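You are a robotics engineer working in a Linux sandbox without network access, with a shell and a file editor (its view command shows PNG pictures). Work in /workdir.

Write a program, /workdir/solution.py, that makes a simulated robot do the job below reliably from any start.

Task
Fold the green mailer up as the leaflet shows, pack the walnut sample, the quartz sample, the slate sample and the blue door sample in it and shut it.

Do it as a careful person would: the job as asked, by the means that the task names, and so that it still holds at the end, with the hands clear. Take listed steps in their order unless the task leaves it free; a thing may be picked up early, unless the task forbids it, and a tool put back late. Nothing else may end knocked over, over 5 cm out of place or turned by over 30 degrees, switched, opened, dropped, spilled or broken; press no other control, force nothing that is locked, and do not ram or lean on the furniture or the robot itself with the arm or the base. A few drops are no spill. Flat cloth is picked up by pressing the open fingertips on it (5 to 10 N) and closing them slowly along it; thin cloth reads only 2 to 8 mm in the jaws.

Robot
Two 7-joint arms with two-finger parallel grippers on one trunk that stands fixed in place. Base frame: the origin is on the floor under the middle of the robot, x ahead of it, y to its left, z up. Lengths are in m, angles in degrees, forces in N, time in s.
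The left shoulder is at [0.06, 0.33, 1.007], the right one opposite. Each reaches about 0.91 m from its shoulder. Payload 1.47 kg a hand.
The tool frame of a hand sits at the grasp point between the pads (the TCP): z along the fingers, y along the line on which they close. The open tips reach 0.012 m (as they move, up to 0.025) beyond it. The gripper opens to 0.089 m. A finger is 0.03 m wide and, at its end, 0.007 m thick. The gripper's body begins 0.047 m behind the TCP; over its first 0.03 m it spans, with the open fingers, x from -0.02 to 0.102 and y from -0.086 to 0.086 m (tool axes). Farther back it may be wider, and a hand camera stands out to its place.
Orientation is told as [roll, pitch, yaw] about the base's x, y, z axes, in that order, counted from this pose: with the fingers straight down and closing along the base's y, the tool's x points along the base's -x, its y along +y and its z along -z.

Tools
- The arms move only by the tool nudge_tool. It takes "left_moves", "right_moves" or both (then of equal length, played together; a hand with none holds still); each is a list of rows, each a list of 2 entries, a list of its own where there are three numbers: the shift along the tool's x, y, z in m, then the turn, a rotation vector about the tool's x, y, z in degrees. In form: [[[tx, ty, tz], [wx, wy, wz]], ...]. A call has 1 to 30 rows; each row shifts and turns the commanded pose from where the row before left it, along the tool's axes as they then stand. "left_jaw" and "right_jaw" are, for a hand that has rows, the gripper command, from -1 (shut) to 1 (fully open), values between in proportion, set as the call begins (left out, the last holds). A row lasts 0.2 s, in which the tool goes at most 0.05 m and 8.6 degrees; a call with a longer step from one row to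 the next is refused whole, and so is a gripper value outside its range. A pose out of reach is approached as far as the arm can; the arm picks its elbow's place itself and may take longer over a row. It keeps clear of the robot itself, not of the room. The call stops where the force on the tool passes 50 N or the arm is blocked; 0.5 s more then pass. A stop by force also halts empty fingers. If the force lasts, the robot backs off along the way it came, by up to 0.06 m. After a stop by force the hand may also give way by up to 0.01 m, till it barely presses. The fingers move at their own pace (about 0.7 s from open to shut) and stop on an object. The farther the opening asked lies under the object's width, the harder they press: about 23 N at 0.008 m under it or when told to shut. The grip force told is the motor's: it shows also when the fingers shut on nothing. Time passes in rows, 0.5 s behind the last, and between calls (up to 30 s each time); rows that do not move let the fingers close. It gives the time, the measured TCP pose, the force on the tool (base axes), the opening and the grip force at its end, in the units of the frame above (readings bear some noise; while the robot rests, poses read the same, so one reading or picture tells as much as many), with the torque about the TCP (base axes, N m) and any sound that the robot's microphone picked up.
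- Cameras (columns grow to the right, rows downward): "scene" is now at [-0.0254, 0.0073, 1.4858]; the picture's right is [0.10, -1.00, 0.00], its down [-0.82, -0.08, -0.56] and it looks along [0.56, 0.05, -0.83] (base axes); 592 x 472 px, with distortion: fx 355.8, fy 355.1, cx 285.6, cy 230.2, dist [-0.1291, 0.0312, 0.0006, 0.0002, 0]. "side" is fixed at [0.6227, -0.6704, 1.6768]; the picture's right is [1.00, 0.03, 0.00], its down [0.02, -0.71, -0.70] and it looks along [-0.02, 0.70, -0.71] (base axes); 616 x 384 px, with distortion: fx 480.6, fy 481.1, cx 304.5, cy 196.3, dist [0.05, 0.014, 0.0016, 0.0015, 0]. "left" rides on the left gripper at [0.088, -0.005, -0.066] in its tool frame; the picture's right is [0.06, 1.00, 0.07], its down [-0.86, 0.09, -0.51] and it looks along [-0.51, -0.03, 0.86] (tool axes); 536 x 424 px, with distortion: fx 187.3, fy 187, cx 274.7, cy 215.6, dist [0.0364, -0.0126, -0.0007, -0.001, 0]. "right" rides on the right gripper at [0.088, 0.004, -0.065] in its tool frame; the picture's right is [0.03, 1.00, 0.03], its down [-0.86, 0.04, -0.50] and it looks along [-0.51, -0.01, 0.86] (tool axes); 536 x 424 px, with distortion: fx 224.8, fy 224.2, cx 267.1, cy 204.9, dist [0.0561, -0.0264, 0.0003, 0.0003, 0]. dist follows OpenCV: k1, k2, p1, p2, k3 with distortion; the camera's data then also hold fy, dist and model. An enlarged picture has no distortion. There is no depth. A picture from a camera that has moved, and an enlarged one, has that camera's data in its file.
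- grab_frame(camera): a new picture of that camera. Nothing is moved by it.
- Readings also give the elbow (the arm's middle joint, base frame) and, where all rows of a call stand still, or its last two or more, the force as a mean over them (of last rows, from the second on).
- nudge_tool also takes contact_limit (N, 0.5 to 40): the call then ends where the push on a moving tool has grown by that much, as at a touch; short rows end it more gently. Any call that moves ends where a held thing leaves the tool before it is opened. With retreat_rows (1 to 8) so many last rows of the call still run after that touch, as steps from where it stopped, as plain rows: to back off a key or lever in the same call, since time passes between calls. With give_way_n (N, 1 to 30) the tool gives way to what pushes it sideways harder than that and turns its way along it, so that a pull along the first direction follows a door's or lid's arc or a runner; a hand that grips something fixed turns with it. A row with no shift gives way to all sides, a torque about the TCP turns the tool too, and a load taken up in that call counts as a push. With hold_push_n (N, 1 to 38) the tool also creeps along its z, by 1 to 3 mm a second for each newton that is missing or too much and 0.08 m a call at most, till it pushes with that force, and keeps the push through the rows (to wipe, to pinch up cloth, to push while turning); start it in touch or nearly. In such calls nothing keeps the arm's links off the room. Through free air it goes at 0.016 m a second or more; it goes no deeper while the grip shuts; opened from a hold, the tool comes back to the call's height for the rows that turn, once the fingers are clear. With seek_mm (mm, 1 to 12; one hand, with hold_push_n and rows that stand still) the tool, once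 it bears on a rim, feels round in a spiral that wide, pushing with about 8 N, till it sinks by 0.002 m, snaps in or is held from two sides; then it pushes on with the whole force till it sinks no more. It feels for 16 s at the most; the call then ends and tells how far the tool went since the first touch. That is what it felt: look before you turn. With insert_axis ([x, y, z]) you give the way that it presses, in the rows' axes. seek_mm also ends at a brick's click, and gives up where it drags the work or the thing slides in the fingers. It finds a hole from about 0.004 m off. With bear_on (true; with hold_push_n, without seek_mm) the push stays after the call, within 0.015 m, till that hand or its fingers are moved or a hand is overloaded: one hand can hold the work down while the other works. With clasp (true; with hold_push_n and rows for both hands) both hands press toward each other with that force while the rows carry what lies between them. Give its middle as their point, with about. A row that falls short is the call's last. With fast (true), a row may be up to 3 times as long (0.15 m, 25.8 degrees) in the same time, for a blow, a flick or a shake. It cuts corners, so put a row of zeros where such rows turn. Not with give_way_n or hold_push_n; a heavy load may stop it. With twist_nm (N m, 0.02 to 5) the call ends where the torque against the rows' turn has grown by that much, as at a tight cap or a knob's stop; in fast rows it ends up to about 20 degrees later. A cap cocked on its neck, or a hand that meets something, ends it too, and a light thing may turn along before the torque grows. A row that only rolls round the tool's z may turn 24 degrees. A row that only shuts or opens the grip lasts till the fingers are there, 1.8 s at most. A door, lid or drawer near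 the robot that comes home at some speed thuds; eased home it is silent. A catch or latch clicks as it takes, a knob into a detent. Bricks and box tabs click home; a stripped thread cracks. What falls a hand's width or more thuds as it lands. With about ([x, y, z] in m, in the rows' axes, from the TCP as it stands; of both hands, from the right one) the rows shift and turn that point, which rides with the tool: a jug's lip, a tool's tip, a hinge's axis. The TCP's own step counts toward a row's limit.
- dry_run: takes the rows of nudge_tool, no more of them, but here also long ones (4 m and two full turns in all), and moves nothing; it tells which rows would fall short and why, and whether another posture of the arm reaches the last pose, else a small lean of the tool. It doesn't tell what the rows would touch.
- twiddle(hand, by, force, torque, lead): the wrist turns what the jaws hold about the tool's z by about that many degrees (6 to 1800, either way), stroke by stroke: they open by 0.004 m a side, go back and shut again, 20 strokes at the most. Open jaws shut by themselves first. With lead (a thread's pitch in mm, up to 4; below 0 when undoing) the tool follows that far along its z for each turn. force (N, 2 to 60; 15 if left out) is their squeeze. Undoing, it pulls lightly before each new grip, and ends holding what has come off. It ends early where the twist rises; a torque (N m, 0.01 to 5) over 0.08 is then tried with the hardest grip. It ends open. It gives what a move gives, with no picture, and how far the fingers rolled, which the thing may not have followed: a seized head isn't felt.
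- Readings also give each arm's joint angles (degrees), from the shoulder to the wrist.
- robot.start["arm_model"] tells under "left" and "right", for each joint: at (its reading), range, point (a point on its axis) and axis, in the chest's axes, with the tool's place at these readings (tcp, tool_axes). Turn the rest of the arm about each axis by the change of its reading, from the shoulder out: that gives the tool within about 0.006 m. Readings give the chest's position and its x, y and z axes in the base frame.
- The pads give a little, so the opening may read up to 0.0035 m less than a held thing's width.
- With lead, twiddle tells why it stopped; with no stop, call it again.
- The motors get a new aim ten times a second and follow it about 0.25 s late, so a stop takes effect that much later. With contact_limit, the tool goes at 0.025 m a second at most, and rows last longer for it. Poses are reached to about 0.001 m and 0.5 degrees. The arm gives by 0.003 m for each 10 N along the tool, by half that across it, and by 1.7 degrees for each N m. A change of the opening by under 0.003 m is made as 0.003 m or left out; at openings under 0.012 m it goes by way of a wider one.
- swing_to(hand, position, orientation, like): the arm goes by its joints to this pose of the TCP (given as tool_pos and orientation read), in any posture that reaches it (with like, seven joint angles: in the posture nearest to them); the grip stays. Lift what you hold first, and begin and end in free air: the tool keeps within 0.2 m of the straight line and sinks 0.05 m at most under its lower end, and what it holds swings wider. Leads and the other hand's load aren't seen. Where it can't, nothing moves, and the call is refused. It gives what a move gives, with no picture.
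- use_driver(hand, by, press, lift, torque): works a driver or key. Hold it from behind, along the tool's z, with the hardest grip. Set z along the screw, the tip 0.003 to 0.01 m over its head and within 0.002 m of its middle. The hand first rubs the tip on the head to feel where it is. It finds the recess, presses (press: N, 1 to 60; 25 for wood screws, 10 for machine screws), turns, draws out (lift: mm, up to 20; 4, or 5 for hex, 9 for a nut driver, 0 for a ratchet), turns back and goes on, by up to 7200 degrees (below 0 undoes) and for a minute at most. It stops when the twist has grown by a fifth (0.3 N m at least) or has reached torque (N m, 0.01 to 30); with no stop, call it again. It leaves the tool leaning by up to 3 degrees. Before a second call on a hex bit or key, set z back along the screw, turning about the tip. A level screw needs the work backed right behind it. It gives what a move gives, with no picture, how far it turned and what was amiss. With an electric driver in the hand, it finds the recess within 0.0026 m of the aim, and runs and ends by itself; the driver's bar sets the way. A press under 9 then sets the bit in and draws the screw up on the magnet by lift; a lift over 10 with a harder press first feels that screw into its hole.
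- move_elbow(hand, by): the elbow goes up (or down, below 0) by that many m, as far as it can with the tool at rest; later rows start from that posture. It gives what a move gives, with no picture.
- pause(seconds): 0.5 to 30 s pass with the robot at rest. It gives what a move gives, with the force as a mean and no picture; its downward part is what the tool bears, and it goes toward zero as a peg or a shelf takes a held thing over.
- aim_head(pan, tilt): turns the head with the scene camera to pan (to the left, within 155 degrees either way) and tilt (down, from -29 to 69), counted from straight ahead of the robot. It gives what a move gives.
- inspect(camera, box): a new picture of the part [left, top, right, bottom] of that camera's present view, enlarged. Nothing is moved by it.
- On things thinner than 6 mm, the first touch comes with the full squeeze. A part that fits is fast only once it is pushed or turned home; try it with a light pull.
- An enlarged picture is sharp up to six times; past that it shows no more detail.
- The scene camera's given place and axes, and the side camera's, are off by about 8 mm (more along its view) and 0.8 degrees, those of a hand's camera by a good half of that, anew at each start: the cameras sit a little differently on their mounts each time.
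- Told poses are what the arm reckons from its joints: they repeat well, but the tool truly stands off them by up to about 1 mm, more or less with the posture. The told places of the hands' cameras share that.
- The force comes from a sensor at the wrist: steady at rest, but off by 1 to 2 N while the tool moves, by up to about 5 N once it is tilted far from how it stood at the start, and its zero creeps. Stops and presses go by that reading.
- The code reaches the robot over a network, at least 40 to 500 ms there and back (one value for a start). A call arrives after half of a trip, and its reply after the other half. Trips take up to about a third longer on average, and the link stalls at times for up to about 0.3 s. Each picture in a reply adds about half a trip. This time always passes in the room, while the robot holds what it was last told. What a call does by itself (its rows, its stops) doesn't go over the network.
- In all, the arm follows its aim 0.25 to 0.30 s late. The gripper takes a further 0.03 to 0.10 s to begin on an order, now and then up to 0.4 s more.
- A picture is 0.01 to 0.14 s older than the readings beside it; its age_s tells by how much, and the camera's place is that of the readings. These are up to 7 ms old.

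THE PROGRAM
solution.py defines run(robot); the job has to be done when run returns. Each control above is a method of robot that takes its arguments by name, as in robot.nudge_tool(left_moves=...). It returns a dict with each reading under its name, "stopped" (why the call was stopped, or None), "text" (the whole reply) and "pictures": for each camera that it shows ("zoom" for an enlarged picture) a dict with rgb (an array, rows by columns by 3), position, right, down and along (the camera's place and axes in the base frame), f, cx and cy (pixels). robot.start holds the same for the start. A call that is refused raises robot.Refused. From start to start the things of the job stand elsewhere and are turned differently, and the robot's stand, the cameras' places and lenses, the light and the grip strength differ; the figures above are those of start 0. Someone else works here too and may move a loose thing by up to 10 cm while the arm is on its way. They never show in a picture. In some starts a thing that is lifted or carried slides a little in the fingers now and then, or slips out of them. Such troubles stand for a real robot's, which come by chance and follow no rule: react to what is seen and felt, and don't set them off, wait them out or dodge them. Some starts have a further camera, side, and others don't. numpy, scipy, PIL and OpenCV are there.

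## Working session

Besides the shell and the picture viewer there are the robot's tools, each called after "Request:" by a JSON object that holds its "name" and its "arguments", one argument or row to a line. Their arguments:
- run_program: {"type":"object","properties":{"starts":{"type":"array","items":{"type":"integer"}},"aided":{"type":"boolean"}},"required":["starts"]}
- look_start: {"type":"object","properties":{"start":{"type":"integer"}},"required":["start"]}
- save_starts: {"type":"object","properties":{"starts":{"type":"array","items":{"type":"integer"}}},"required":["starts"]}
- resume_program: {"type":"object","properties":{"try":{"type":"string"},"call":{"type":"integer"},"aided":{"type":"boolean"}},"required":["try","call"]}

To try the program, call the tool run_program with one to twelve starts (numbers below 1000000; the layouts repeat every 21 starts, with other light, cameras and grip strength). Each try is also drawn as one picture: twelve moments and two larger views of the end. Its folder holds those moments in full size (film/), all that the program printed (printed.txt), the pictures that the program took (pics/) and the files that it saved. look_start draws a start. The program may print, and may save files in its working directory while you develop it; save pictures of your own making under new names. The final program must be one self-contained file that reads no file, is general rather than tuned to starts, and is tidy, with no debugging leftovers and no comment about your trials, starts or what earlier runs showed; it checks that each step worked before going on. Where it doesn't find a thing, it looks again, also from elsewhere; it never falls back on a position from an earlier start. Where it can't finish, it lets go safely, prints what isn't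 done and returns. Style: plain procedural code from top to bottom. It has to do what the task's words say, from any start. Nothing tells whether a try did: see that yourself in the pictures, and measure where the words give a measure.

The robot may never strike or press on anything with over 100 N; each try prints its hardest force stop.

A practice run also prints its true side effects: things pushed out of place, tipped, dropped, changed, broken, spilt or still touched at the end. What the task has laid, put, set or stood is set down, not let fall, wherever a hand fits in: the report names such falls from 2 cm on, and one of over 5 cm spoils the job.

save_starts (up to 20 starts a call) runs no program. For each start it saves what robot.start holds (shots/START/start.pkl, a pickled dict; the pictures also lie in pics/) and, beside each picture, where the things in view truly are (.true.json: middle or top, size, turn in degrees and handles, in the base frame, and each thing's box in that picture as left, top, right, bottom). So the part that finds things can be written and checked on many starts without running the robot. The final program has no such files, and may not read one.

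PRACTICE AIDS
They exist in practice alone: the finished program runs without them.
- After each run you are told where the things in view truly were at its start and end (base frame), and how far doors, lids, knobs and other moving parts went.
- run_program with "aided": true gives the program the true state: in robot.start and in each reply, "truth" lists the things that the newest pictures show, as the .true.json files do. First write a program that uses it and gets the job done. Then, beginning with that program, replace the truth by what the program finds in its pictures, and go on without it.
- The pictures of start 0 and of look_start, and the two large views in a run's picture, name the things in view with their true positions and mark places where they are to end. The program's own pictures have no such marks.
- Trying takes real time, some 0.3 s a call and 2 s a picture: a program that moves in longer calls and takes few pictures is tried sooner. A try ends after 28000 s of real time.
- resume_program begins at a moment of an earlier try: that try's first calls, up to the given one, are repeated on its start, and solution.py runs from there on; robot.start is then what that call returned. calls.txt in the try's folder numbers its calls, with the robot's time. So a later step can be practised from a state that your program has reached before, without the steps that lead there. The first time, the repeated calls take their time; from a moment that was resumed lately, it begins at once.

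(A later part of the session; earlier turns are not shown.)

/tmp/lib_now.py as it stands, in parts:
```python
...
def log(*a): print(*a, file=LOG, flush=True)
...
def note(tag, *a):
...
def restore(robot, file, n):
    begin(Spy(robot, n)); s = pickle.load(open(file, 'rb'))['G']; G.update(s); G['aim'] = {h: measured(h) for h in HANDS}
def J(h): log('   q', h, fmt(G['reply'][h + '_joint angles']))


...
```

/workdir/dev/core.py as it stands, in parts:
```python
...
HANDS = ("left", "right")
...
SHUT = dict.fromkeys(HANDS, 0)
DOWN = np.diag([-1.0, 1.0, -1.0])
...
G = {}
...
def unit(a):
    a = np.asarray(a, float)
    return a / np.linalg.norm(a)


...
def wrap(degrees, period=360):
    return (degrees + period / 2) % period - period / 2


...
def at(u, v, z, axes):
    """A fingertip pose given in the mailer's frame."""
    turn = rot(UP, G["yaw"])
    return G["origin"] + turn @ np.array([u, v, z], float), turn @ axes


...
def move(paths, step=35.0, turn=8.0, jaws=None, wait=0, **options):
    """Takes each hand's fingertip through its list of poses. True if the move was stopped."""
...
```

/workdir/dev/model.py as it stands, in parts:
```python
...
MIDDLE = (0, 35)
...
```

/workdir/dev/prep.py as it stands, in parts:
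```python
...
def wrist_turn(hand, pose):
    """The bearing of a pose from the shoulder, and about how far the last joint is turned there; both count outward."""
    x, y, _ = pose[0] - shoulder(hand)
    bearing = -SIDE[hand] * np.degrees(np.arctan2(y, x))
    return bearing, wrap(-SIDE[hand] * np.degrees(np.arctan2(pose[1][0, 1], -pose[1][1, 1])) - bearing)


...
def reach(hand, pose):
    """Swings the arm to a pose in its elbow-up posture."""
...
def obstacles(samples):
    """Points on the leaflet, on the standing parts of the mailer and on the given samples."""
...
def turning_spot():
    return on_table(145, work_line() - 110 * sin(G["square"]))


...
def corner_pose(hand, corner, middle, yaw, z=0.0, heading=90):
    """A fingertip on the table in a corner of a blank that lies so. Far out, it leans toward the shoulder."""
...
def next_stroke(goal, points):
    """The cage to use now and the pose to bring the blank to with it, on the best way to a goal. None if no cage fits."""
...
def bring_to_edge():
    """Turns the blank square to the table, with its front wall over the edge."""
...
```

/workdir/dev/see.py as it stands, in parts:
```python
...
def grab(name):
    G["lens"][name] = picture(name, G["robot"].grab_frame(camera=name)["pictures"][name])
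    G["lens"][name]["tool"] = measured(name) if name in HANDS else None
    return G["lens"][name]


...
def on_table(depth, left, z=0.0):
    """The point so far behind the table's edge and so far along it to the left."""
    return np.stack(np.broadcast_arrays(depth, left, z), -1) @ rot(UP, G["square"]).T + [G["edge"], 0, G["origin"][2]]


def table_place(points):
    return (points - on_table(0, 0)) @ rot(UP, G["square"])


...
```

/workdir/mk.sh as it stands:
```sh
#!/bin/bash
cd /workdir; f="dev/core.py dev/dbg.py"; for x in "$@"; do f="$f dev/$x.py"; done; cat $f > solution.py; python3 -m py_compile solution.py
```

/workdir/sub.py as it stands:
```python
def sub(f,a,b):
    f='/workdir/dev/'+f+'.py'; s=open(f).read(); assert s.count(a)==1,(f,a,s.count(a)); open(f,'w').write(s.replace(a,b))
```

View /tmp/m.png

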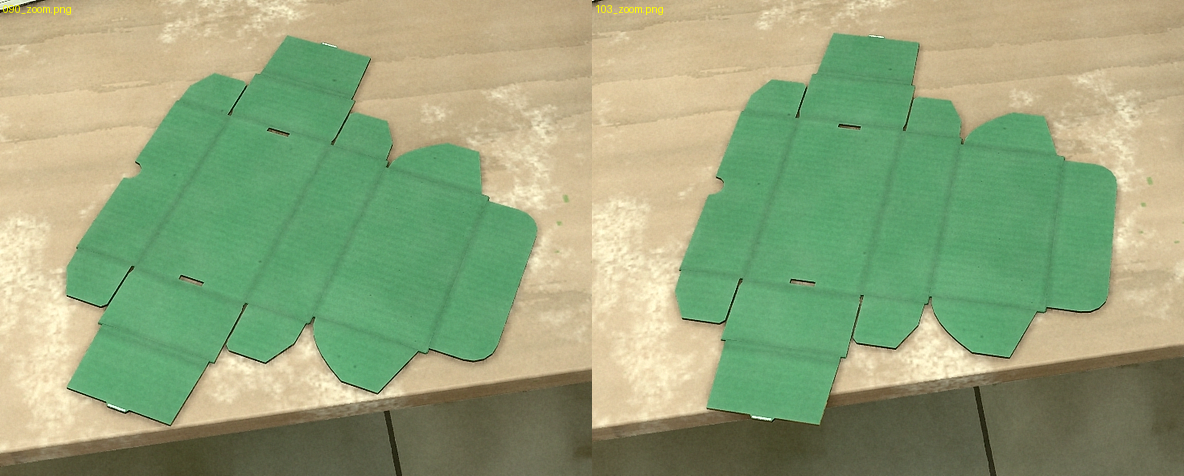

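```bash
cd /workdir; cat > dev/z3.py <<'E'

def run(robot):
    restore(robot, '/workdir/runs/079_start303/0071_locate.pkl', 71)
    goal = on_table(56 + MIDDLE[1], table_place(turning_spot())[1]), G["square"] - 90
    cage, middle, yaw = next_stroke(goal, obstacles(G["samples"]))
    start, turn, paths = at(*MIDDLE, 0, DOWN)[0], wrap(yaw - G["yaw"]), {}
    beyond = middle + 5 * unit(middle - start)
    for hand, corner in zip(HANDS, cage):
        halfway = corner_pose(hand, corner, (start + middle) / 2, G["yaw"] + turn / 2)
        heading = 90 if abs(wrist_turn(hand, halfway)[1]) < 90 else -90
        low = -2.5 if table_place(at(*corner, 0, DOWN)[0])[0] > -5 else 1
        keys = [(0, 75), (0, 8)] + [(share, low) for share in np.linspace(0, 1, 3 + int(abs(turn) / 4))] + [(1, 10), (1, 75)]
        paths[hand] = [corner_pose(hand, corner, start + share * (beyond - start), G["yaw"] + share * turn, z, heading) for share, z in keys]
        log(hand, [round(wrist_turn(hand, p)[1]) for p in paths[hand]])
        reach(hand, paths[hand][0])
    for part, step in ((slice(1, 2), 18), (slice(2, 3), 4)) + tuple((slice(i, i + 1), 15) for i in range(3, 10)):
        stop = move({h: paths[h][part] for h in HANDS}, step=step, jaws=SHUT, wait=1)
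        note("cage", *HANDS); J("left"); J("right"); log(G["reply"]["right_elbow"])
        if stop: break
    grab("scene"); grab("side"); grab("right")
E
./mk.sh model see prep fold main z3
```

```text
(no output)
```

Request:
{"name": "resume_program", "arguments": {
  "try": "079_start303",
  "call": 71,
  "aided": true
}}

```text
start 303: the program ran to its end; ended at 194 s after 14 calls; force stops 0; side effects: sample mailer left front ear is still touched; sample mailer flap is still touched; picture: runs/080_start303/film.png
truly, at the start (base frame, m): green mailer middle [0.632, 0.17, 0.737], turned 158.0 degrees; walnut sample middle [0.523, 0.528, 0.743], turned 81.0 degrees; green mailer inside top [0.63, 0.166, 0.738], turned 158.0 degrees; quartz sample middle [0.747, 0.432, 0.743], turned 106.0 degrees; slate sample middle [0.639, -0.106, 0.743], turned -96.0 degrees; blue door sample middle [0.511, -0.184, 0.743], turned 121.0 degrees; green mailer tuck flap middle [0.544, -0.048, 0.737], turned to -0.0 degrees (shut 90.0, open 0.0); green mailer right lid wing middle [0.472, 0.062, 0.737], turned to 0.0 degrees (shut 90.0, open 0.0); green mailer lid middle [0.572, 0.022, 0.737], turned to -0.0 degrees (shut 90.0, open 0.0); green mailer right front ear middle [0.553, 0.287, 0.737], turned to -0.0 degrees (shut 90.0, open 0.0); green mailer right inner wall middle [0.455, 0.241, 0.737], turned to -0.0 degrees (shut 90.0, open 0.0); green mailer left lid wing middle [0.672, -0.019, 0.737], turned to 0.0 degrees (shut 90.0, open 0.0); green mailer right wall top middle [0.484, 0.23, 0.737], turned to -0.0 degrees (shut 90.0, open 0.0); green mailer right back ear middle [0.494, 0.141, 0.737], turned to 0.0 degrees (shut 90.0, open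 0.0); green mailer back wall middle [0.602, 0.095, 0.737], turned to -0.0 degrees (shut 90.0, open 0.0); green mailer right outer wall middle [0.514, 0.218, 0.737], turned to -0.0 degrees (shut 90.0, open 0.0)
truly, at the end (base frame, m): green mailer middle [0.562, 0.113, 0.737], turned -175.0 degrees; walnut sample middle [0.523, 0.528, 0.743], turned 81.0 degrees; green mailer inside top [0.563, 0.109, 0.738], turned -175.0 degrees; quartz sample middle [0.747, 0.432, 0.743], turned 106.0 degrees; slate sample middle [0.654, -0.366, 0.743], turned -96.0 degrees; blue door sample middle [0.666, -0.258, 0.743], turned 160.0 degrees; green mailer left front ear middle [0.673, 0.201, 0.737], turned to -0.0 degrees (shut 90.0, open 0.0); green mailer left wall top middle [0.722, 0.126, 0.737], turned to 0.0 degrees (shut 90.0, open 0.0); green mailer right lid wing middle [0.467, -0.055, 0.737], turned to 0.1 degrees (shut 90.0, open 0.0); green mailer left outer wall middle [0.689, 0.123, 0.737], turned to 0.0 degrees (shut 90.0, open 0.0); green mailer left inner wall middle [0.753, 0.129, 0.737], turned to 0.0 degrees (shut 90.0, open 0.0); green mailer tuck flap middle [0.581, -0.121, 0.737], turned to 0.1 degrees (shut 90.0, open 0.0); green mailer lid middle [0.575, -0.046, 0.737], turned to 0.0 degrees (shut 90.0, open 0.0); green mailer front wall middle [0.556, 0.193, 0.737], turned to -0.0 degrees (shut 90.0, open 0.0); green mailer right back ear middle [0.452, 0.025, 0.737], turned to 0.0 degrees (shut 90.0, open 0.0); green mailer left back ear middle [0.686, 0.044, 0.737], turned to 0.0 degrees (shut 90.0, open 0.0)
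truly, parts that move: green mailer tuck flap turns from 90 (shut) to 0 (open) degrees: -0 at the start, -0 to 0.1 on the way, 0.1 at the end; green mailer right lid wing turns from 90 (shut) to 0 (open) degrees: 0 at the start, 0 to 0.1 on the way, 0.1 at the end; green mailer lid turns from 90 (shut) to 0 (open) degrees: -0 at the start, -0 to -0 on the way, 0 at the end; green mailer right front ear turns from 90 (shut) to 0 (open) degrees: -0 at the start, -0 to -0 on the way, -0 at the end; green mailer right inner wall turns from 90 (shut) to 0 (open) degrees: -0 at the start, -0 to -0 on the way, 0 at the end; green mailer left lid wing turns from 90 (shut) to 0 (open) degrees: 0 at the start, 0 to 0 on the way, 0 at the end; green mailer right wall top turns from 90 (shut) to 0 (open) degrees: -0 at the start, -0 to -0 on the way, 0 at the end; green mailer right back ear turns from 90 (shut) to 0 (open) degrees: 0 at the start, 0 to 0 on the way, 0 at the end
```

```bash
cd /workdir; cat runs/080*/log.txt; ls runs/080*/pics
```

```text
#71 stroke 4 490,40,735 -80.5 18,14 0.0
left [-95, -95, -95, -92, -89, -85, -82, -79, -76, -73, -69, -66, -62, -59, -55, -52, -48, -45, -41, -37, -33, -29, -25, -20, -16, -11, -6, -1, 4, 9, 15, 20, 26, 32, 38, 38, 38]
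right [147, 147, 147, 141, 136, 131, 125, 120, 115, 110, 105, 101, 96, 91, 87, 83, 78, 74, 70, 66, 63, 59, 55, 52, 48, 45, 42, 38, 35, 32, 29, 26, 23, 20, 17, 17, 17]
#74 cage l -150.4,-72.0,9.1 e -0.4,-0.0,-0.1 F 0.1,0.0,0.2 r 92.9,221.4,7.8 e -0.1,0.4,-0.2 F 0.1,-0.3,0.4 |1.4,0.3,0.8,-0.1
   q left 14,57,2,69,-1,41,-95
   q right 34,19,2,130,-1,31,147
[0.1789, -0.2479, 1.2669]
#75 cage l -150.2,-71.8,0.9 e -0.2,0.2,2.2 F 0.9,0.1,2.8 r 92.5,220.6,2.1 e -0.5,-0.4,4.6 F 1.1,3.1,9.4 |1.2,-0.2,0.8,-0.2
   q left 14,57,2,69,-1,40,-95
   q right 34,20,2,130,-1,30,147
[0.1819, -0.2449, 1.2649]
#76 cage l -140.9,-78.8,1.1 e -0.8,0.4,2.5 F -1.6,0.9,2.9 r 83.4,226.3,2.0 e 0.3,-2.9,4.5 F 3.1,-0.5,9.6 |5.1,-0.9,0.8,2.8
   q left 14,56,1,70,-0,41,-92
   q right 33,20,2,130,-1,29,142
[0.1841, -0.2489, 1.2651]
#77 cage l -129.9,-85.6,0.8 e -0.3,0.2,2.4 F -1.6,1.1,3.0 r 74.1,234.2,0.1 e 1.1,-2.3,2.6 F 3.3,-1.3,6.8 |10.8,0.2,0.8,6.5
   q left 15,56,-0,71,-0,43,-88
   q right 31,20,2,130,-2,30,137
[0.1882, -0.2521, 1.2641]
#78 cage l -119.2,-91.8,0.6 e -0.6,0.1,2.4 F -2.0,0.7,3.2 r 64.2,241.7,0.2 e 1.7,-1.3,2.7 F 4.3,-0.9,7.7 |15.8,2.6,0.8,10.0
   q left 15,55,-1,72,0,45,-85
   q right 29,20,3,130,-2,30,132
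[0.19, -0.2559, 1.264]
#79 cage l -106.9,-97.2,0.5 e 0.1,0.2,2.4 F -0.5,0.8,4.6 r 52.8,247.0,0.4 e 1.0,-1.6,2.9 F 4.4,-1.7,8.4 |20.9,5.4,0.8,14.0
   q left 15,54,-2,72,1,47,-82
   q right 27,20,3,129,-2,30,127
[0.194, -0.2591, 1.2629]
#80 cage l -95.6,-102.2,0.3 e -0.7,0.1,2.4 F -2.3,1.0,4.7 r 42.4,252.4,0.3 e 1.4,-0.8,2.8 F 4.5,-1.2,8.2 |25.9,8.6,0.8,17.5
   q left 15,53,-3,73,2,49,-80
   q right 25,21,3,129,-2,31,122
[0.1979, -0.262, 1.2619]
#81 cage l -83.1,-106.6,0.3 e -0.9,0.1,2.6 F -2.8,1.0,4.8 r 31.9,255.9,0.2 e 2.0,-1.2,2.7 F 5.1,-2.0,8.6 |31.2,11.6,0.8,21.2
   q left 15,52,-3,74,3,51,-77
   q right 23,22,4,128,-2,31,117
[0.202, -0.2651, 1.2602]
#82 cage l -69.8,-109.6,0.1 e -0.5,0.6,2.6 F -3.0,0.8,4.5 r 19.2,259.6,0.2 e 0.3,-0.5,2.7 F 5.4,-0.9,8.5 |35.8,15.9,0.8,25.3
   q left 14,52,-4,75,4,53,-74
   q right 22,22,4,126,-3,32,112
[0.2069, -0.267, 1.258]
092_zoom.json
092_zoom.png
106_scene.json
106_scene.png
107_side.json
107_side.png
108_right.json
108_right.png
```

```bash
cd /workdir; python3 - <<'E'
from sub import sub
sub('prep','''    for part, step in ((slice(1, 2), 18), (slice(2, 3), 4), (slice(3, -2), 15)):
        if move({h: paths[h][part] for h in HANDS}, step=step, jaws=SHUT, wait=1):''','''    for part, step, care in ((slice(1, 2), 18, {}), (slice(2, 3), 4, {}), (slice(3, -2), 15, {"contact_limit": 18})):
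        if move({h: paths[h][part] for h in HANDS}, step=step, jaws=SHUT, wait=1, **care):''')
sub('model','(93, 221)','(94, 221)')
E
cat > dev/z3.py <<'E'

def run(robot):
    restore(robot, '/workdir/runs/079_start303/0071_locate.pkl', 71)
    bring_to_edge()
E
./mk.sh model see prep fold main z3
```

```text
(no output)
```

Request:
{"name": "resume_program", "arguments": {
  "try": "079_start303",
  "call": 71,
  "aided": true
}}

```text
start 303: the program ran to its end; ended at 235 s after 21 calls; force stops 0; side effects: none; picture: runs/081_start303/film.png
truly, at the start (base frame, m): green mailer middle [0.632, 0.17, 0.737], turned 158.0 degrees; walnut sample middle [0.523, 0.528, 0.743], turned 81.0 degrees; green mailer inside top [0.63, 0.166, 0.738], turned 158.0 degrees; quartz sample middle [0.747, 0.432, 0.743], turned 106.0 degrees; slate sample middle [0.639, -0.106, 0.743], turned -96.0 degrees; blue door sample middle [0.511, -0.184, 0.743], turned 121.0 degrees; green mailer tuck flap middle [0.544, -0.048, 0.737], turned to -0.0 degrees (shut 90.0, open 0.0); green mailer right lid wing middle [0.472, 0.062, 0.737], turned to 0.0 degrees (shut 90.0, open 0.0); green mailer lid middle [0.572, 0.022, 0.737], turned to -0.0 degrees (shut 90.0, open 0.0); green mailer right front ear middle [0.553, 0.287, 0.737], turned to -0.0 degrees (shut 90.0, open 0.0); green mailer right inner wall middle [0.455, 0.241, 0.737], turned to -0.0 degrees (shut 90.0, open 0.0); green mailer left lid wing middle [0.672, -0.019, 0.737], turned to 0.0 degrees (shut 90.0, open 0.0); green mailer right wall top middle [0.484, 0.23, 0.737], turned to -0.0 degrees (shut 90.0, open 0.0); green mailer right back ear middle [0.494, 0.141, 0.737], turned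 to 0.0 degrees (shut 90.0, open 0.0); green mailer back wall middle [0.602, 0.095, 0.737], turned to -0.0 degrees (shut 90.0, open 0.0); green mailer right outer wall middle [0.514, 0.218, 0.737], turned to -0.0 degrees (shut 90.0, open 0.0)
truly, at the end (base frame, m): green mailer middle [0.452, 0.034, 0.737], turned -81.0 degrees; walnut sample middle [0.523, 0.528, 0.743], turned 81.0 degrees; green mailer inside top [0.456, 0.034, 0.738], turned -81.0 degrees; quartz sample middle [0.747, 0.432, 0.743], turned 106.0 degrees; slate sample middle [0.654, -0.366, 0.743], turned -96.0 degrees; blue door sample middle [0.666, -0.258, 0.743], turned 160.0 degrees; green mailer left inner wall middle [0.421, 0.222, 0.737], turned to 0.0 degrees (shut 90.0, open 0.0); green mailer left wall top middle [0.426, 0.191, 0.737], turned to 0.0 degrees (shut 90.0, open 0.0)
truly, parts that move: green mailer tuck flap turns from 90 (shut) to 0 (open) degrees: -0 at the start, -0 to -0 on the way, 0 at the end; green mailer right lid wing turns from 90 (shut) to 0 (open) degrees: 0 at the start, 0 to 0 on the way, 0 at the end; green mailer lid turns from 90 (shut) to 0 (open) degrees: -0 at the start, -0 to -0 on the way, 0 at the end; green mailer right front ear turns from 90 (shut) to 0 (open) degrees: -0 at the start, -0 to -0 on the way, 0 at the end; green mailer right inner wall turns from 90 (shut) to 0 (open) degrees: -0 at the start, -0 to -0 on the way, 0 at the end; green mailer left lid wing turns from 90 (shut) to 0 (open) degrees: 0 at the start, 0 to 0 on the way, 0 at the end; green mailer right wall top turns from 90 (shut) to 0 (open) degrees: -0 at the start, -0 to -0 on the way, 0 at the end; green mailer right back ear turns from 90 (shut) to 0 (open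) degrees: 0 at the start, 0 to 0 on the way, 0 at the end
```

```bash
cd /workdir; cat runs/081*/log.txt; sed -n '/^def view_lid/,$p' dev/fold.py; for s in 400 401 402; do sed -n '/== shut/,$p' runs/079_start$s/log.txt | grep -v "^   q" | cut -c1-190; done
```

```text
#71 stroke 4 490,40,735 -80.5 18,15 0.0
#74 cage l -150.3,-72.2,9.4 e -0.3,-0.2,0.2 F 0.2,0.1,0.2 r 93.8,220.7,7.9 e -0.2,-0.3,-0.1 F 0.1,-0.2,0.2 |1.4,0.3,0.8,-0.1
#75 cage l -150.0,-72.1,1.2 e -0.0,-0.1,2.5 F 1.2,-0.1,3.0 r 93.9,220.6,0.3 e -0.1,-0.4,2.8 F 0.2,0.2,4.6 |0.8,0.0,0.8,0.2
#80 locate 0.10 468,54,735 -76.0 |-34.0,102.3,0.8,-98.0
#82 locate 1.00 561,112,735 -173.7 |2.2,-0.2,0.8,-0.3
#82 stroke 4 490,40,735 -80.5 57,15 0.0
#85 cage l -150.3,-71.7,7.6 e -0.3,0.3,-0.4 F 0.1,-0.1,-0.1 r 94.0,220.8,7.7 e 0.0,-0.2,-0.3 F -0.1,-0.2,0.3 |1.7,-0.2,0.8,-0.1
#86 cage l -150.2,-71.9,-0.0 e -0.2,0.1,2.5 F 0.6,-0.3,3.1 r 93.8,220.9,0.1 e -0.2,-0.1,2.6 F 3.0,1.1,7.0 |1.0,-0.8,0.8,0.2
#88 cage l 199.6,-78.2,-3.0 e 0.7,0.5,-0.5 F 0.2,-0.3,0.0 r -108.3,150.8,0.1 e -1.2,2.1,2.5 F 1.0,4.2,7.7 |113.3,66.9,0.8,92.5
#92 locate 0.91 454,33,735 -80.6 |-1.0,-2.0,0.8,-0.2
def view_lid(hand):
    """Measures how far the lid is shut. The head can't tell half shut from shut, so a hand looks from the side."""
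    go({hand: at(SIDE[hand] * 210, 0, 100, sided(hand, 30))}, jaws={hand: 89}, wait=10)
    note("check", hand)
    locate("lid")
    pic = zoom(hand, mailer_points(), 30)
    scan_crease(pic, "lid")
    note("locate", pic, 1.0, ["lid"])


def shut_lid():
    """Sets the half-open hand astride the lid's corner, steers the tuck inside the front wall and presses the lid home."""
    hand, gap = "right" if G["origin"][1] < 0 else "left", 45

    def outside(name, v, lid, tuck):
        turn, shift = panel_pose(name, {"back": 90, "lid": lid, "tuck": tuck})
        return turn @ [0, v, 0] + shift

    def tips(point, side, lean):
        axes = sided(hand, 0, lean)
        return at(*(point + side * gap / 2 * np.array([0, cos(lean), sin(lean)]) + shortening(gap) * axes[:, 2]), axes)

    def astride(lid, tuck, rise=0.0):
        near = outside("tuck", 241.2, lid, tuck)
        far = min((outside("lid", v, lid, tuck) for v in np.arange(130, 195, 0.25)), key=lambda p: abs(np.linalg.norm(p - near) - gap))
        return tips(near + rise * UP, 1, max(np.degrees(np.arctan2(far[2] - near[2], far[1] - near[1])), -10, -0.4 * lid))

    folding = (0, 70), (3, 90), (10, 100), (18, 105), (26, 108), (33, 111), (40, 114), (47, 116), (54, 117), (59, 118), (64, 115)
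    closing = (70, 14), (77, 9), (84, 3), (90, -2), (93, -2)
    if G["folds"]["lid"] > 30:
        view_lid(hand)
    s, axes, first = SIDE[hand], sided(hand, 0), max(G["folds"]["lid"], 0)
    go({hand: at(s * 200, 20, 230, axes)}, jaws={hand: gap})
    zero = force(hand)
    holder, presser, slack = OTHER[hand], sided(OTHER[hand], 8, 8), 15 < first < 75
    if slack:
        # A lid that has been part way down yields, so that folding the tuck would push the box away.
        go({holder: [at(-s * 200, -10, 100, presser), at(-s * 109, 0, 80, presser)]}, jaws={holder: 0})
        hold(holder, -s * 109, 0, presser, top=56.5)
    if first < 75:
        go({hand: [astride(first, 55, 30), astride(first, 55)]})
        path = [(astride(max(lid, min(first, 54)), tuck + 6 * slack), 12) for lid, tuck in folding]
        for pose, most in path + [(tips(outside("lid", 164, lid, 0), -1, lean), 20) for lid, lean in closing]:
            if move({hand: pose}, step=8):
                go({hand: pose}, step=4)
            note("lid", hand)
            if np.linalg.norm(force(hand) - zero) > most:
                raise Hindered("the lid is caught")
        move({hand: shifted(hand, [0, 0, 30])}, step=8)
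    if slack:
        let_go(holder)
        go({holder: aside(holder)})
    go({hand: at(0, -38, 95, axes)}, jaws={hand: 0}, wait=3)
    move({hand: at(0, -38, 55, axes)}, step=4, contact_limit=8)
    note("home", hand)
    pause(3)
    height = local(measured(hand)[0])[2]
    go({hand: at(0, -38, 80, axes)}, step=5)
    go({hand: at(0, -38, 120, axes)})
    G["folds"].update(lid=89, tuck=90)
    view_lid(hand)
    return 55.4 < height < 61 and G["folds"]["lid"] > 82
== shut the lid 420 972.3
#423 lid l -0.5,43.9,170.0 e -0.5,1.1,-0.1 F -0.1,0.4,1.0 w45.2 Lwg=92 Rwg=88 T=72 |-0.5,-0.6,-0.2,-0.6
#424 lid l -0.6,37.4,157.8 e -0.6,0.8,0.3 F -0.2,0.2,2.0 w45.2 Lwg=92 lid=4 Rwg=88 T=89 |-0.5,-0.6,-0.2,-0.6
#425 lid l -0.6,27.0,146.0 e -0.6,1.1,0.3 F -0.2,0.4,2.5 w45.2 Lwg=92 lid=9 Rwg=88 T=100 |-0.5,-0.6,-0.2,-0.6
#426 lid l -1.0,17.1,135.5 e -1.0,2.0,1.0 F 0.0,0.4,3.4 w45.2 Lwg=92 lid=14 Rwg=88 T=105 |-0.5,-0.6,-0.2,-0.6
#427 lid l -1.2,9.2,126.7 e -1.2,3.6,3.6 F 0.1,2.0,5.6 w46.2 Lwg=92 lid=15 Rwg=88 T=108 |-0.5,-0.6,-0.2,-0.6
#428 lid l -1.0,2.5,117.4 e -1.0,3.5,4.1 F -0.5,1.2,6.7 w46.9 Lwg=92 lid=23 Rwg=88 T=110 |-0.5,-0.6,-0.2,-0.6
#429 lid l -0.9,-3.1,108.8 e -0.9,2.6,4.2 F -0.3,1.3,6.0 w46.9 Lwg=92 lid=31 Rwg=88 T=113 |-0.5,-0.6,-0.2,-0.6
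#430 lid l -0.7,-7.0,99.6 e -0.7,2.8,3.0 F -1.7,-0.7,6.0 w46.9 Lwg=92 lid=38 Rwg=88 T=116 |-0.2,-0.6,-0.2,-0.1
#431 lid l -0.7,-10.8,91.2 e -0.7,2.5,2.6 F -1.1,-0.3,4.9 w46.9 Lwg=92 lid=46 Rwg=88 T=118 |-0.2,-0.6,-0.2,-0.1
#432 lid l -0.6,-13.0,85.1 e -0.6,2.0,2.5 F -0.2,0.7,4.0 w46.9 Lwg=92 lid=51 Rwg=88 T=118 |-0.2,-0.6,-0.2,-0.1
#433 lid l -0.8,-16.0,78.3 e -0.8,2.5,1.0 F 0.3,1.5,1.8 w46.9 Lwg=92 lid=58 Rwg=88 T=117 |-0.8,-0.6,-0.2,-0.1
#434 lid l -1.1,-19.5,75.8 e -1.1,1.4,2.5 F -1.8,-0.6,5.4 w46.9 Lwg=92 lid=63 Rwg=88 T=112 |-0.8,-0.6,-0.2,-0.1
#435 lid l -0.8,-22.7,71.5 e -0.8,0.8,2.7 F -2.4,-2.3,6.3 w46.9 Lwg=92 lid=70 Rwg=88 T=107 |-0.5,-0.6,-0.2,-0.6
#436 lid l -0.4,-23.9,68.1 e -0.4,1.1,3.4 F -1.4,-1.5,6.4 w47.3 Lwg=92 lid=77 Rwg=89 T=100 |-0.2,1.1,-0.2,-0.1
#437 lid l -0.5,-24.5,65.7 e -0.5,1.1,4.8 F -0.9,-2.2,8.0 w47.6 Lwg=92 lid=83 Rwg=89 T=96 |-0.2,1.1,-0.2,-0.1
   [438 nudge_tool] stopped in row 1 (left hand): the held thing left the tool; the commanded pose is now the measured one
#439 lid l -0.5,-24.4,60.1 e -0.5,1.2,2.1 F -2.1,0.5,4.2 w45.2 Lwg=92 lid=90 Rwg=89 T=90 |-0.2,1.1,-0.2,-0.1
#442 home l 0.6,-38.6,56.7 e 0.6,-0.6,1.7 F -0.2,-0.3,3.3 Lwg=92 lid=92 Rwg=89 T=88 |-0.2,1.1,-0.2,-0.1
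#446 check l -209.9,-0.4,100.2 e 0.1,-0.4,0.2 F -0.1,0.2,-0.3 w88.4 Lwg=92 lid=92 T=88 |-0.1,1.1,-0.2,-0.3
#447 locate 0.89 578,39,734 -89.5 lid:45 Lwg=92 lid=92 T=88 |-0.7,-0.1,-0.2,-0.2
#448 locate 1.00 578,39,734 -89.5 lid:90 Lwg=92 lid=92 T=88 |-0.7,-0.1,-0.2,-0.2
DONE 1025.9
== shut the lid 398 978.6
#401 lid l 0.8,44.6,171.0 e 0.8,0.2,0.3 F -0.5,0.1,0.9 w44.9 Lwg=93 Rwg=88 T=72 |0.5,0.1,0.5,-0.4
#402 lid l 0.4,36.5,157.6 e 0.4,-0.1,0.1 F -0.6,-0.0,2.1 w45.2 Lwg=93 lid=4 Rwg=88 T=89 |0.5,0.1,0.5,-0.4
#403 lid l 0.1,26.7,147.1 e 0.1,0.8,1.4 F -0.8,0.1,2.8 w45.2 Lwg=93 lid=8 Rwg=88 T=97 |0.5,0.1,0.5,-0.4
#404 lid l 0.4,15.9,136.2 e 0.4,0.8,1.7 F -0.7,0.5,2.8 w45.2 Lwg=93 lid=14 Rwg=88 T=103 |0.5,0.1,0.5,-0.4
#405 lid l 0.6,7.7,127.1 e 0.6,2.0,4.0 F -0.4,1.6,6.0 w46.4 Lwg=93 lid=16 Rwg=88 T=106 |0.5,0.1,0.5,-0.4
#406 lid l 0.9,1.3,117.8 e 0.9,2.2,4.5 F 0.3,1.2,6.5 w46.4 Lwg=93 lid=24 Rwg=88 T=109 |0.5,0.1,0.5,-0.4
#407 lid l 0.8,-4.2,109.2 e 0.8,1.6,4.6 F 0.5,1.3,5.7 w46.7 Lwg=93 lid=32 Rwg=88 T=111 |0.5,0.1,0.5,-0.4
#408 lid l 0.9,-8.2,100.5 e 0.9,1.6,3.9 F 0.3,-0.1,6.6 w46.7 Lwg=93 lid=39 Rwg=88 T=114 |0.5,0.1,0.5,-0.4
#409 lid l 0.7,-12.1,91.6 e 0.7,1.2,3.0 F 0.1,-0.2,5.4 w46.7 Lwg=93 lid=47 Rwg=88 T=116 |0.5,0.1,0.5,-0.4
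#410 lid l 0.8,-14.1,85.2 e 0.8,0.9,2.6 F 1.4,0.1,4.1 w46.4 Lwg=93 lid=52 Rwg=88 T=117 |0.9,0.1,0.5,0.1
#411 lid l 0.7,-17.5,79.1 e 0.7,1.1,1.8 F 0.9,0.3,2.6 w46.4 Lwg=93 lid=58 Rwg=88 T=115 |0.9,0.1,0.5,0.1
#412 lid l 0.8,-19.7,77.1 e 0.8,1.2,3.8 F -0.2,-1.4,6.0 w46.7 Lwg=93 lid=62 Rwg=88 T=111 |0.9,0.1,0.5,0.1
#413 lid l 0.6,-22.7,72.5 e 0.6,0.7,3.7 F -1.8,-2.8,6.8 w46.7 Lwg=93 lid=70 Rwg=88 T=105 |0.9,0.7,0.5,0.1
#414 lid l 0.8,-24.1,68.2 e 0.8,0.9,3.5 F -0.5,-2.4,6.9 w46.4 Lwg=93 lid=78 Rwg=89 T=100 |0.8,1.1,0.5,0.1
#415 lid l 0.7,-24.5,63.7 e 0.7,1.1,2.8 F 0.8,0.6,4.0 w45.2 Lwg=93 lid=86 Rwg=89 T=93 |0.8,1.7,0.5,0.1
   [416 nudge_tool] stopped in row 1 (left hand): the held thing left the tool; the commanded pose is now the measured one
#417 lid l 0.9,-24.7,59.8 e 0.9,1.0,1.8 F -0.0,0.2,3.5 w45.2 Lwg=93 lid=91 Rwg=89 T=89 |0.8,1.7,0.5,0.1
#420 home l 0.0,-37.5,56.7 e 0.0,0.5,1.7 F -0.7,0.3,3.9 Lwg=93 lid=92 Rwg=89 T=88 |0.8,1.7,0.5,0.1
#424 check l -209.7,-1.0,99.5 e 0.3,-1.0,-0.5 F -0.4,0.5,0.1 w88.7 Lwg=93 lid=92 T=88 |0.8,1.6,0.5,0.2
#425 locate 0.91 525,15,742 -90.5 lid:42 Lwg=93 lid=92 T=88 |-0.2,-0.1,0.5,0.0
#426 locate 1.00 525,15,742 -90.5 lid:90 Lwg=93 lid=92 T=88 |-0.2,-0.1,0.5,0.0
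DONE 1037.3
== shut the lid 392 902.9
#395 lid r 0.2,43.7,171.7 e 0.2,0.8,1.5 F 0.4,0.6,0.6 w44.7 Lwg=92 Rwg=88 T=72 |-0.9,-0.4,-0.2,-0.6
#396 lid r 0.6,36.8,159.5 e 0.6,0.2,2.0 F 0.2,0.4,1.9 w45.2 Lwg=92 lid=3 Rwg=88 T=87 |-0.9,-0.4,-0.2,-0.6
#397 lid r 0.7,26.5,147.7 e 0.7,0.6,2.0 F 0.2,0.4,2.4 w45.2 Lwg=92 lid=7 Rwg=88 T=97 |-0.9,-0.4,-0.2,-0.6
#398 lid r 0.5,15.7,136.5 e 0.5,0.6,2.0 F 0.2,1.0,3.4 w45.2 Lwg=92 lid=14 Rwg=88 T=103 |-0.9,-0.4,-0.2,-0.6
#399 lid r 0.8,7.4,127.2 e 0.8,1.8,4.0 F 0.6,2.2,5.4 w46.7 Lwg=92 lid=16 Rwg=88 T=106 |-0.9,-0.4,-0.2,-0.6
#400 lid r 0.8,1.3,118.4 e 0.8,2.2,5.1 F 0.7,2.0,6.5 w46.7 Lwg=92 lid=23 Rwg=88 T=108 |-0.9,-0.4,-0.2,-0.6
#401 lid r 0.5,-4.3,110.2 e 0.5,1.5,5.6 F -0.4,1.2,6.5 w46.5 Lwg=92 lid=31 Rwg=88 T=111 |-0.9,-0.4,-0.2,-0.6
#402 lid r 0.5,-8.8,100.0 e 0.5,1.0,3.4 F 0.7,-0.1,5.3 w46.5 Lwg=92 lid=40 Rwg=88 T=114 |-0.9,-0.4,-0.2,-0.6
#403 lid r 0.5,-12.7,91.5 e 0.5,0.5,2.9 F 1.4,-0.2,5.2 w46.5 Lwg=92 lid=47 Rwg=88 T=115 |-0.9,-0.4,-0.2,-0.6
#404 lid r 0.3,-14.7,85.5 e 0.3,0.3,2.9 F -0.6,0.0,4.2 w46.5 Lwg=92 lid=52 Rwg=88 T=116 |-1.3,-0.1,-0.2,-0.1
#405 lid r 0.8,-17.8,79.1 e 0.8,0.7,1.8 F 0.0,1.2,3.5 w46.7 Lwg=92 lid=59 Rwg=88 T=114 |-1.3,0.6,-0.2,-0.1
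#406 lid r 0.5,-20.7,77.2 e 0.5,0.2,3.9 F 1.4,-1.6,6.3 w46.7 Lwg=92 lid=62 Rwg=88 T=109 |-0.9,0.6,-0.2,0.5
   [407 nudge_tool] stopped in row 1 (right hand): the held thing left the tool; the commanded pose is now the measured one
#408 lid r 0.4,-22.9,71.4 e 0.4,0.6,2.6 F 1.5,0.2,4.4 w45.5 Lwg=92 lid=72 Rwg=88 T=103 |-1.3,1.6,-0.2,-0.1
#409 lid r 0.3,-24.6,67.2 e 0.3,0.4,2.6 F 1.1,-0.3,4.4 w45.5 Lwg=92 lid=79 Rwg=89 T=99 |-1.3,1.9,-0.2,-0.1
#410 lid r 0.3,-25.0,63.3 e 0.3,0.6,2.4 F 1.3,0.8,4.3 w44.7 Lwg=92 lid=86 Rwg=89 T=93 |-1.3,1.9,-0.2,-0.1
#411 lid r 0.1,-24.7,60.6 e 0.1,0.9,2.6 F 1.3,0.7,4.3 w44.7 Lwg=92 lid=90 Rwg=89 T=90 |-1.3,1.9,-0.2,-0.1
#414 home r -0.2,-38.3,56.9 e -0.2,-0.3,1.9 F 1.0,-0.8,4.1 Lwg=92 lid=92 Rwg=89 T=88 |-1.3,1.9,-0.2,-0.1
#418 check r 209.8,-0.7,100.3 e -0.2,-0.7,0.3 F 0.5,0.9,-0.1 w88.7 lid=92 Rwg=89 T=88 |-1.3,2.2,-0.2,-0.1
#419 locate 0.89 581,-37,737 -89.1 lid:45 lid=92 Rwg=89 T=88 |-1.0,0.1,-0.2,-0.3
#420 locate 1.00 581,-37,737 -89.1 lid:88 lid=92 Rwg=89 T=88 |-1.0,0.1,-0.2,-0.3
DONE 957.8
```

```bash
cd /workdir; ./rs
```

```text
(no output)
```

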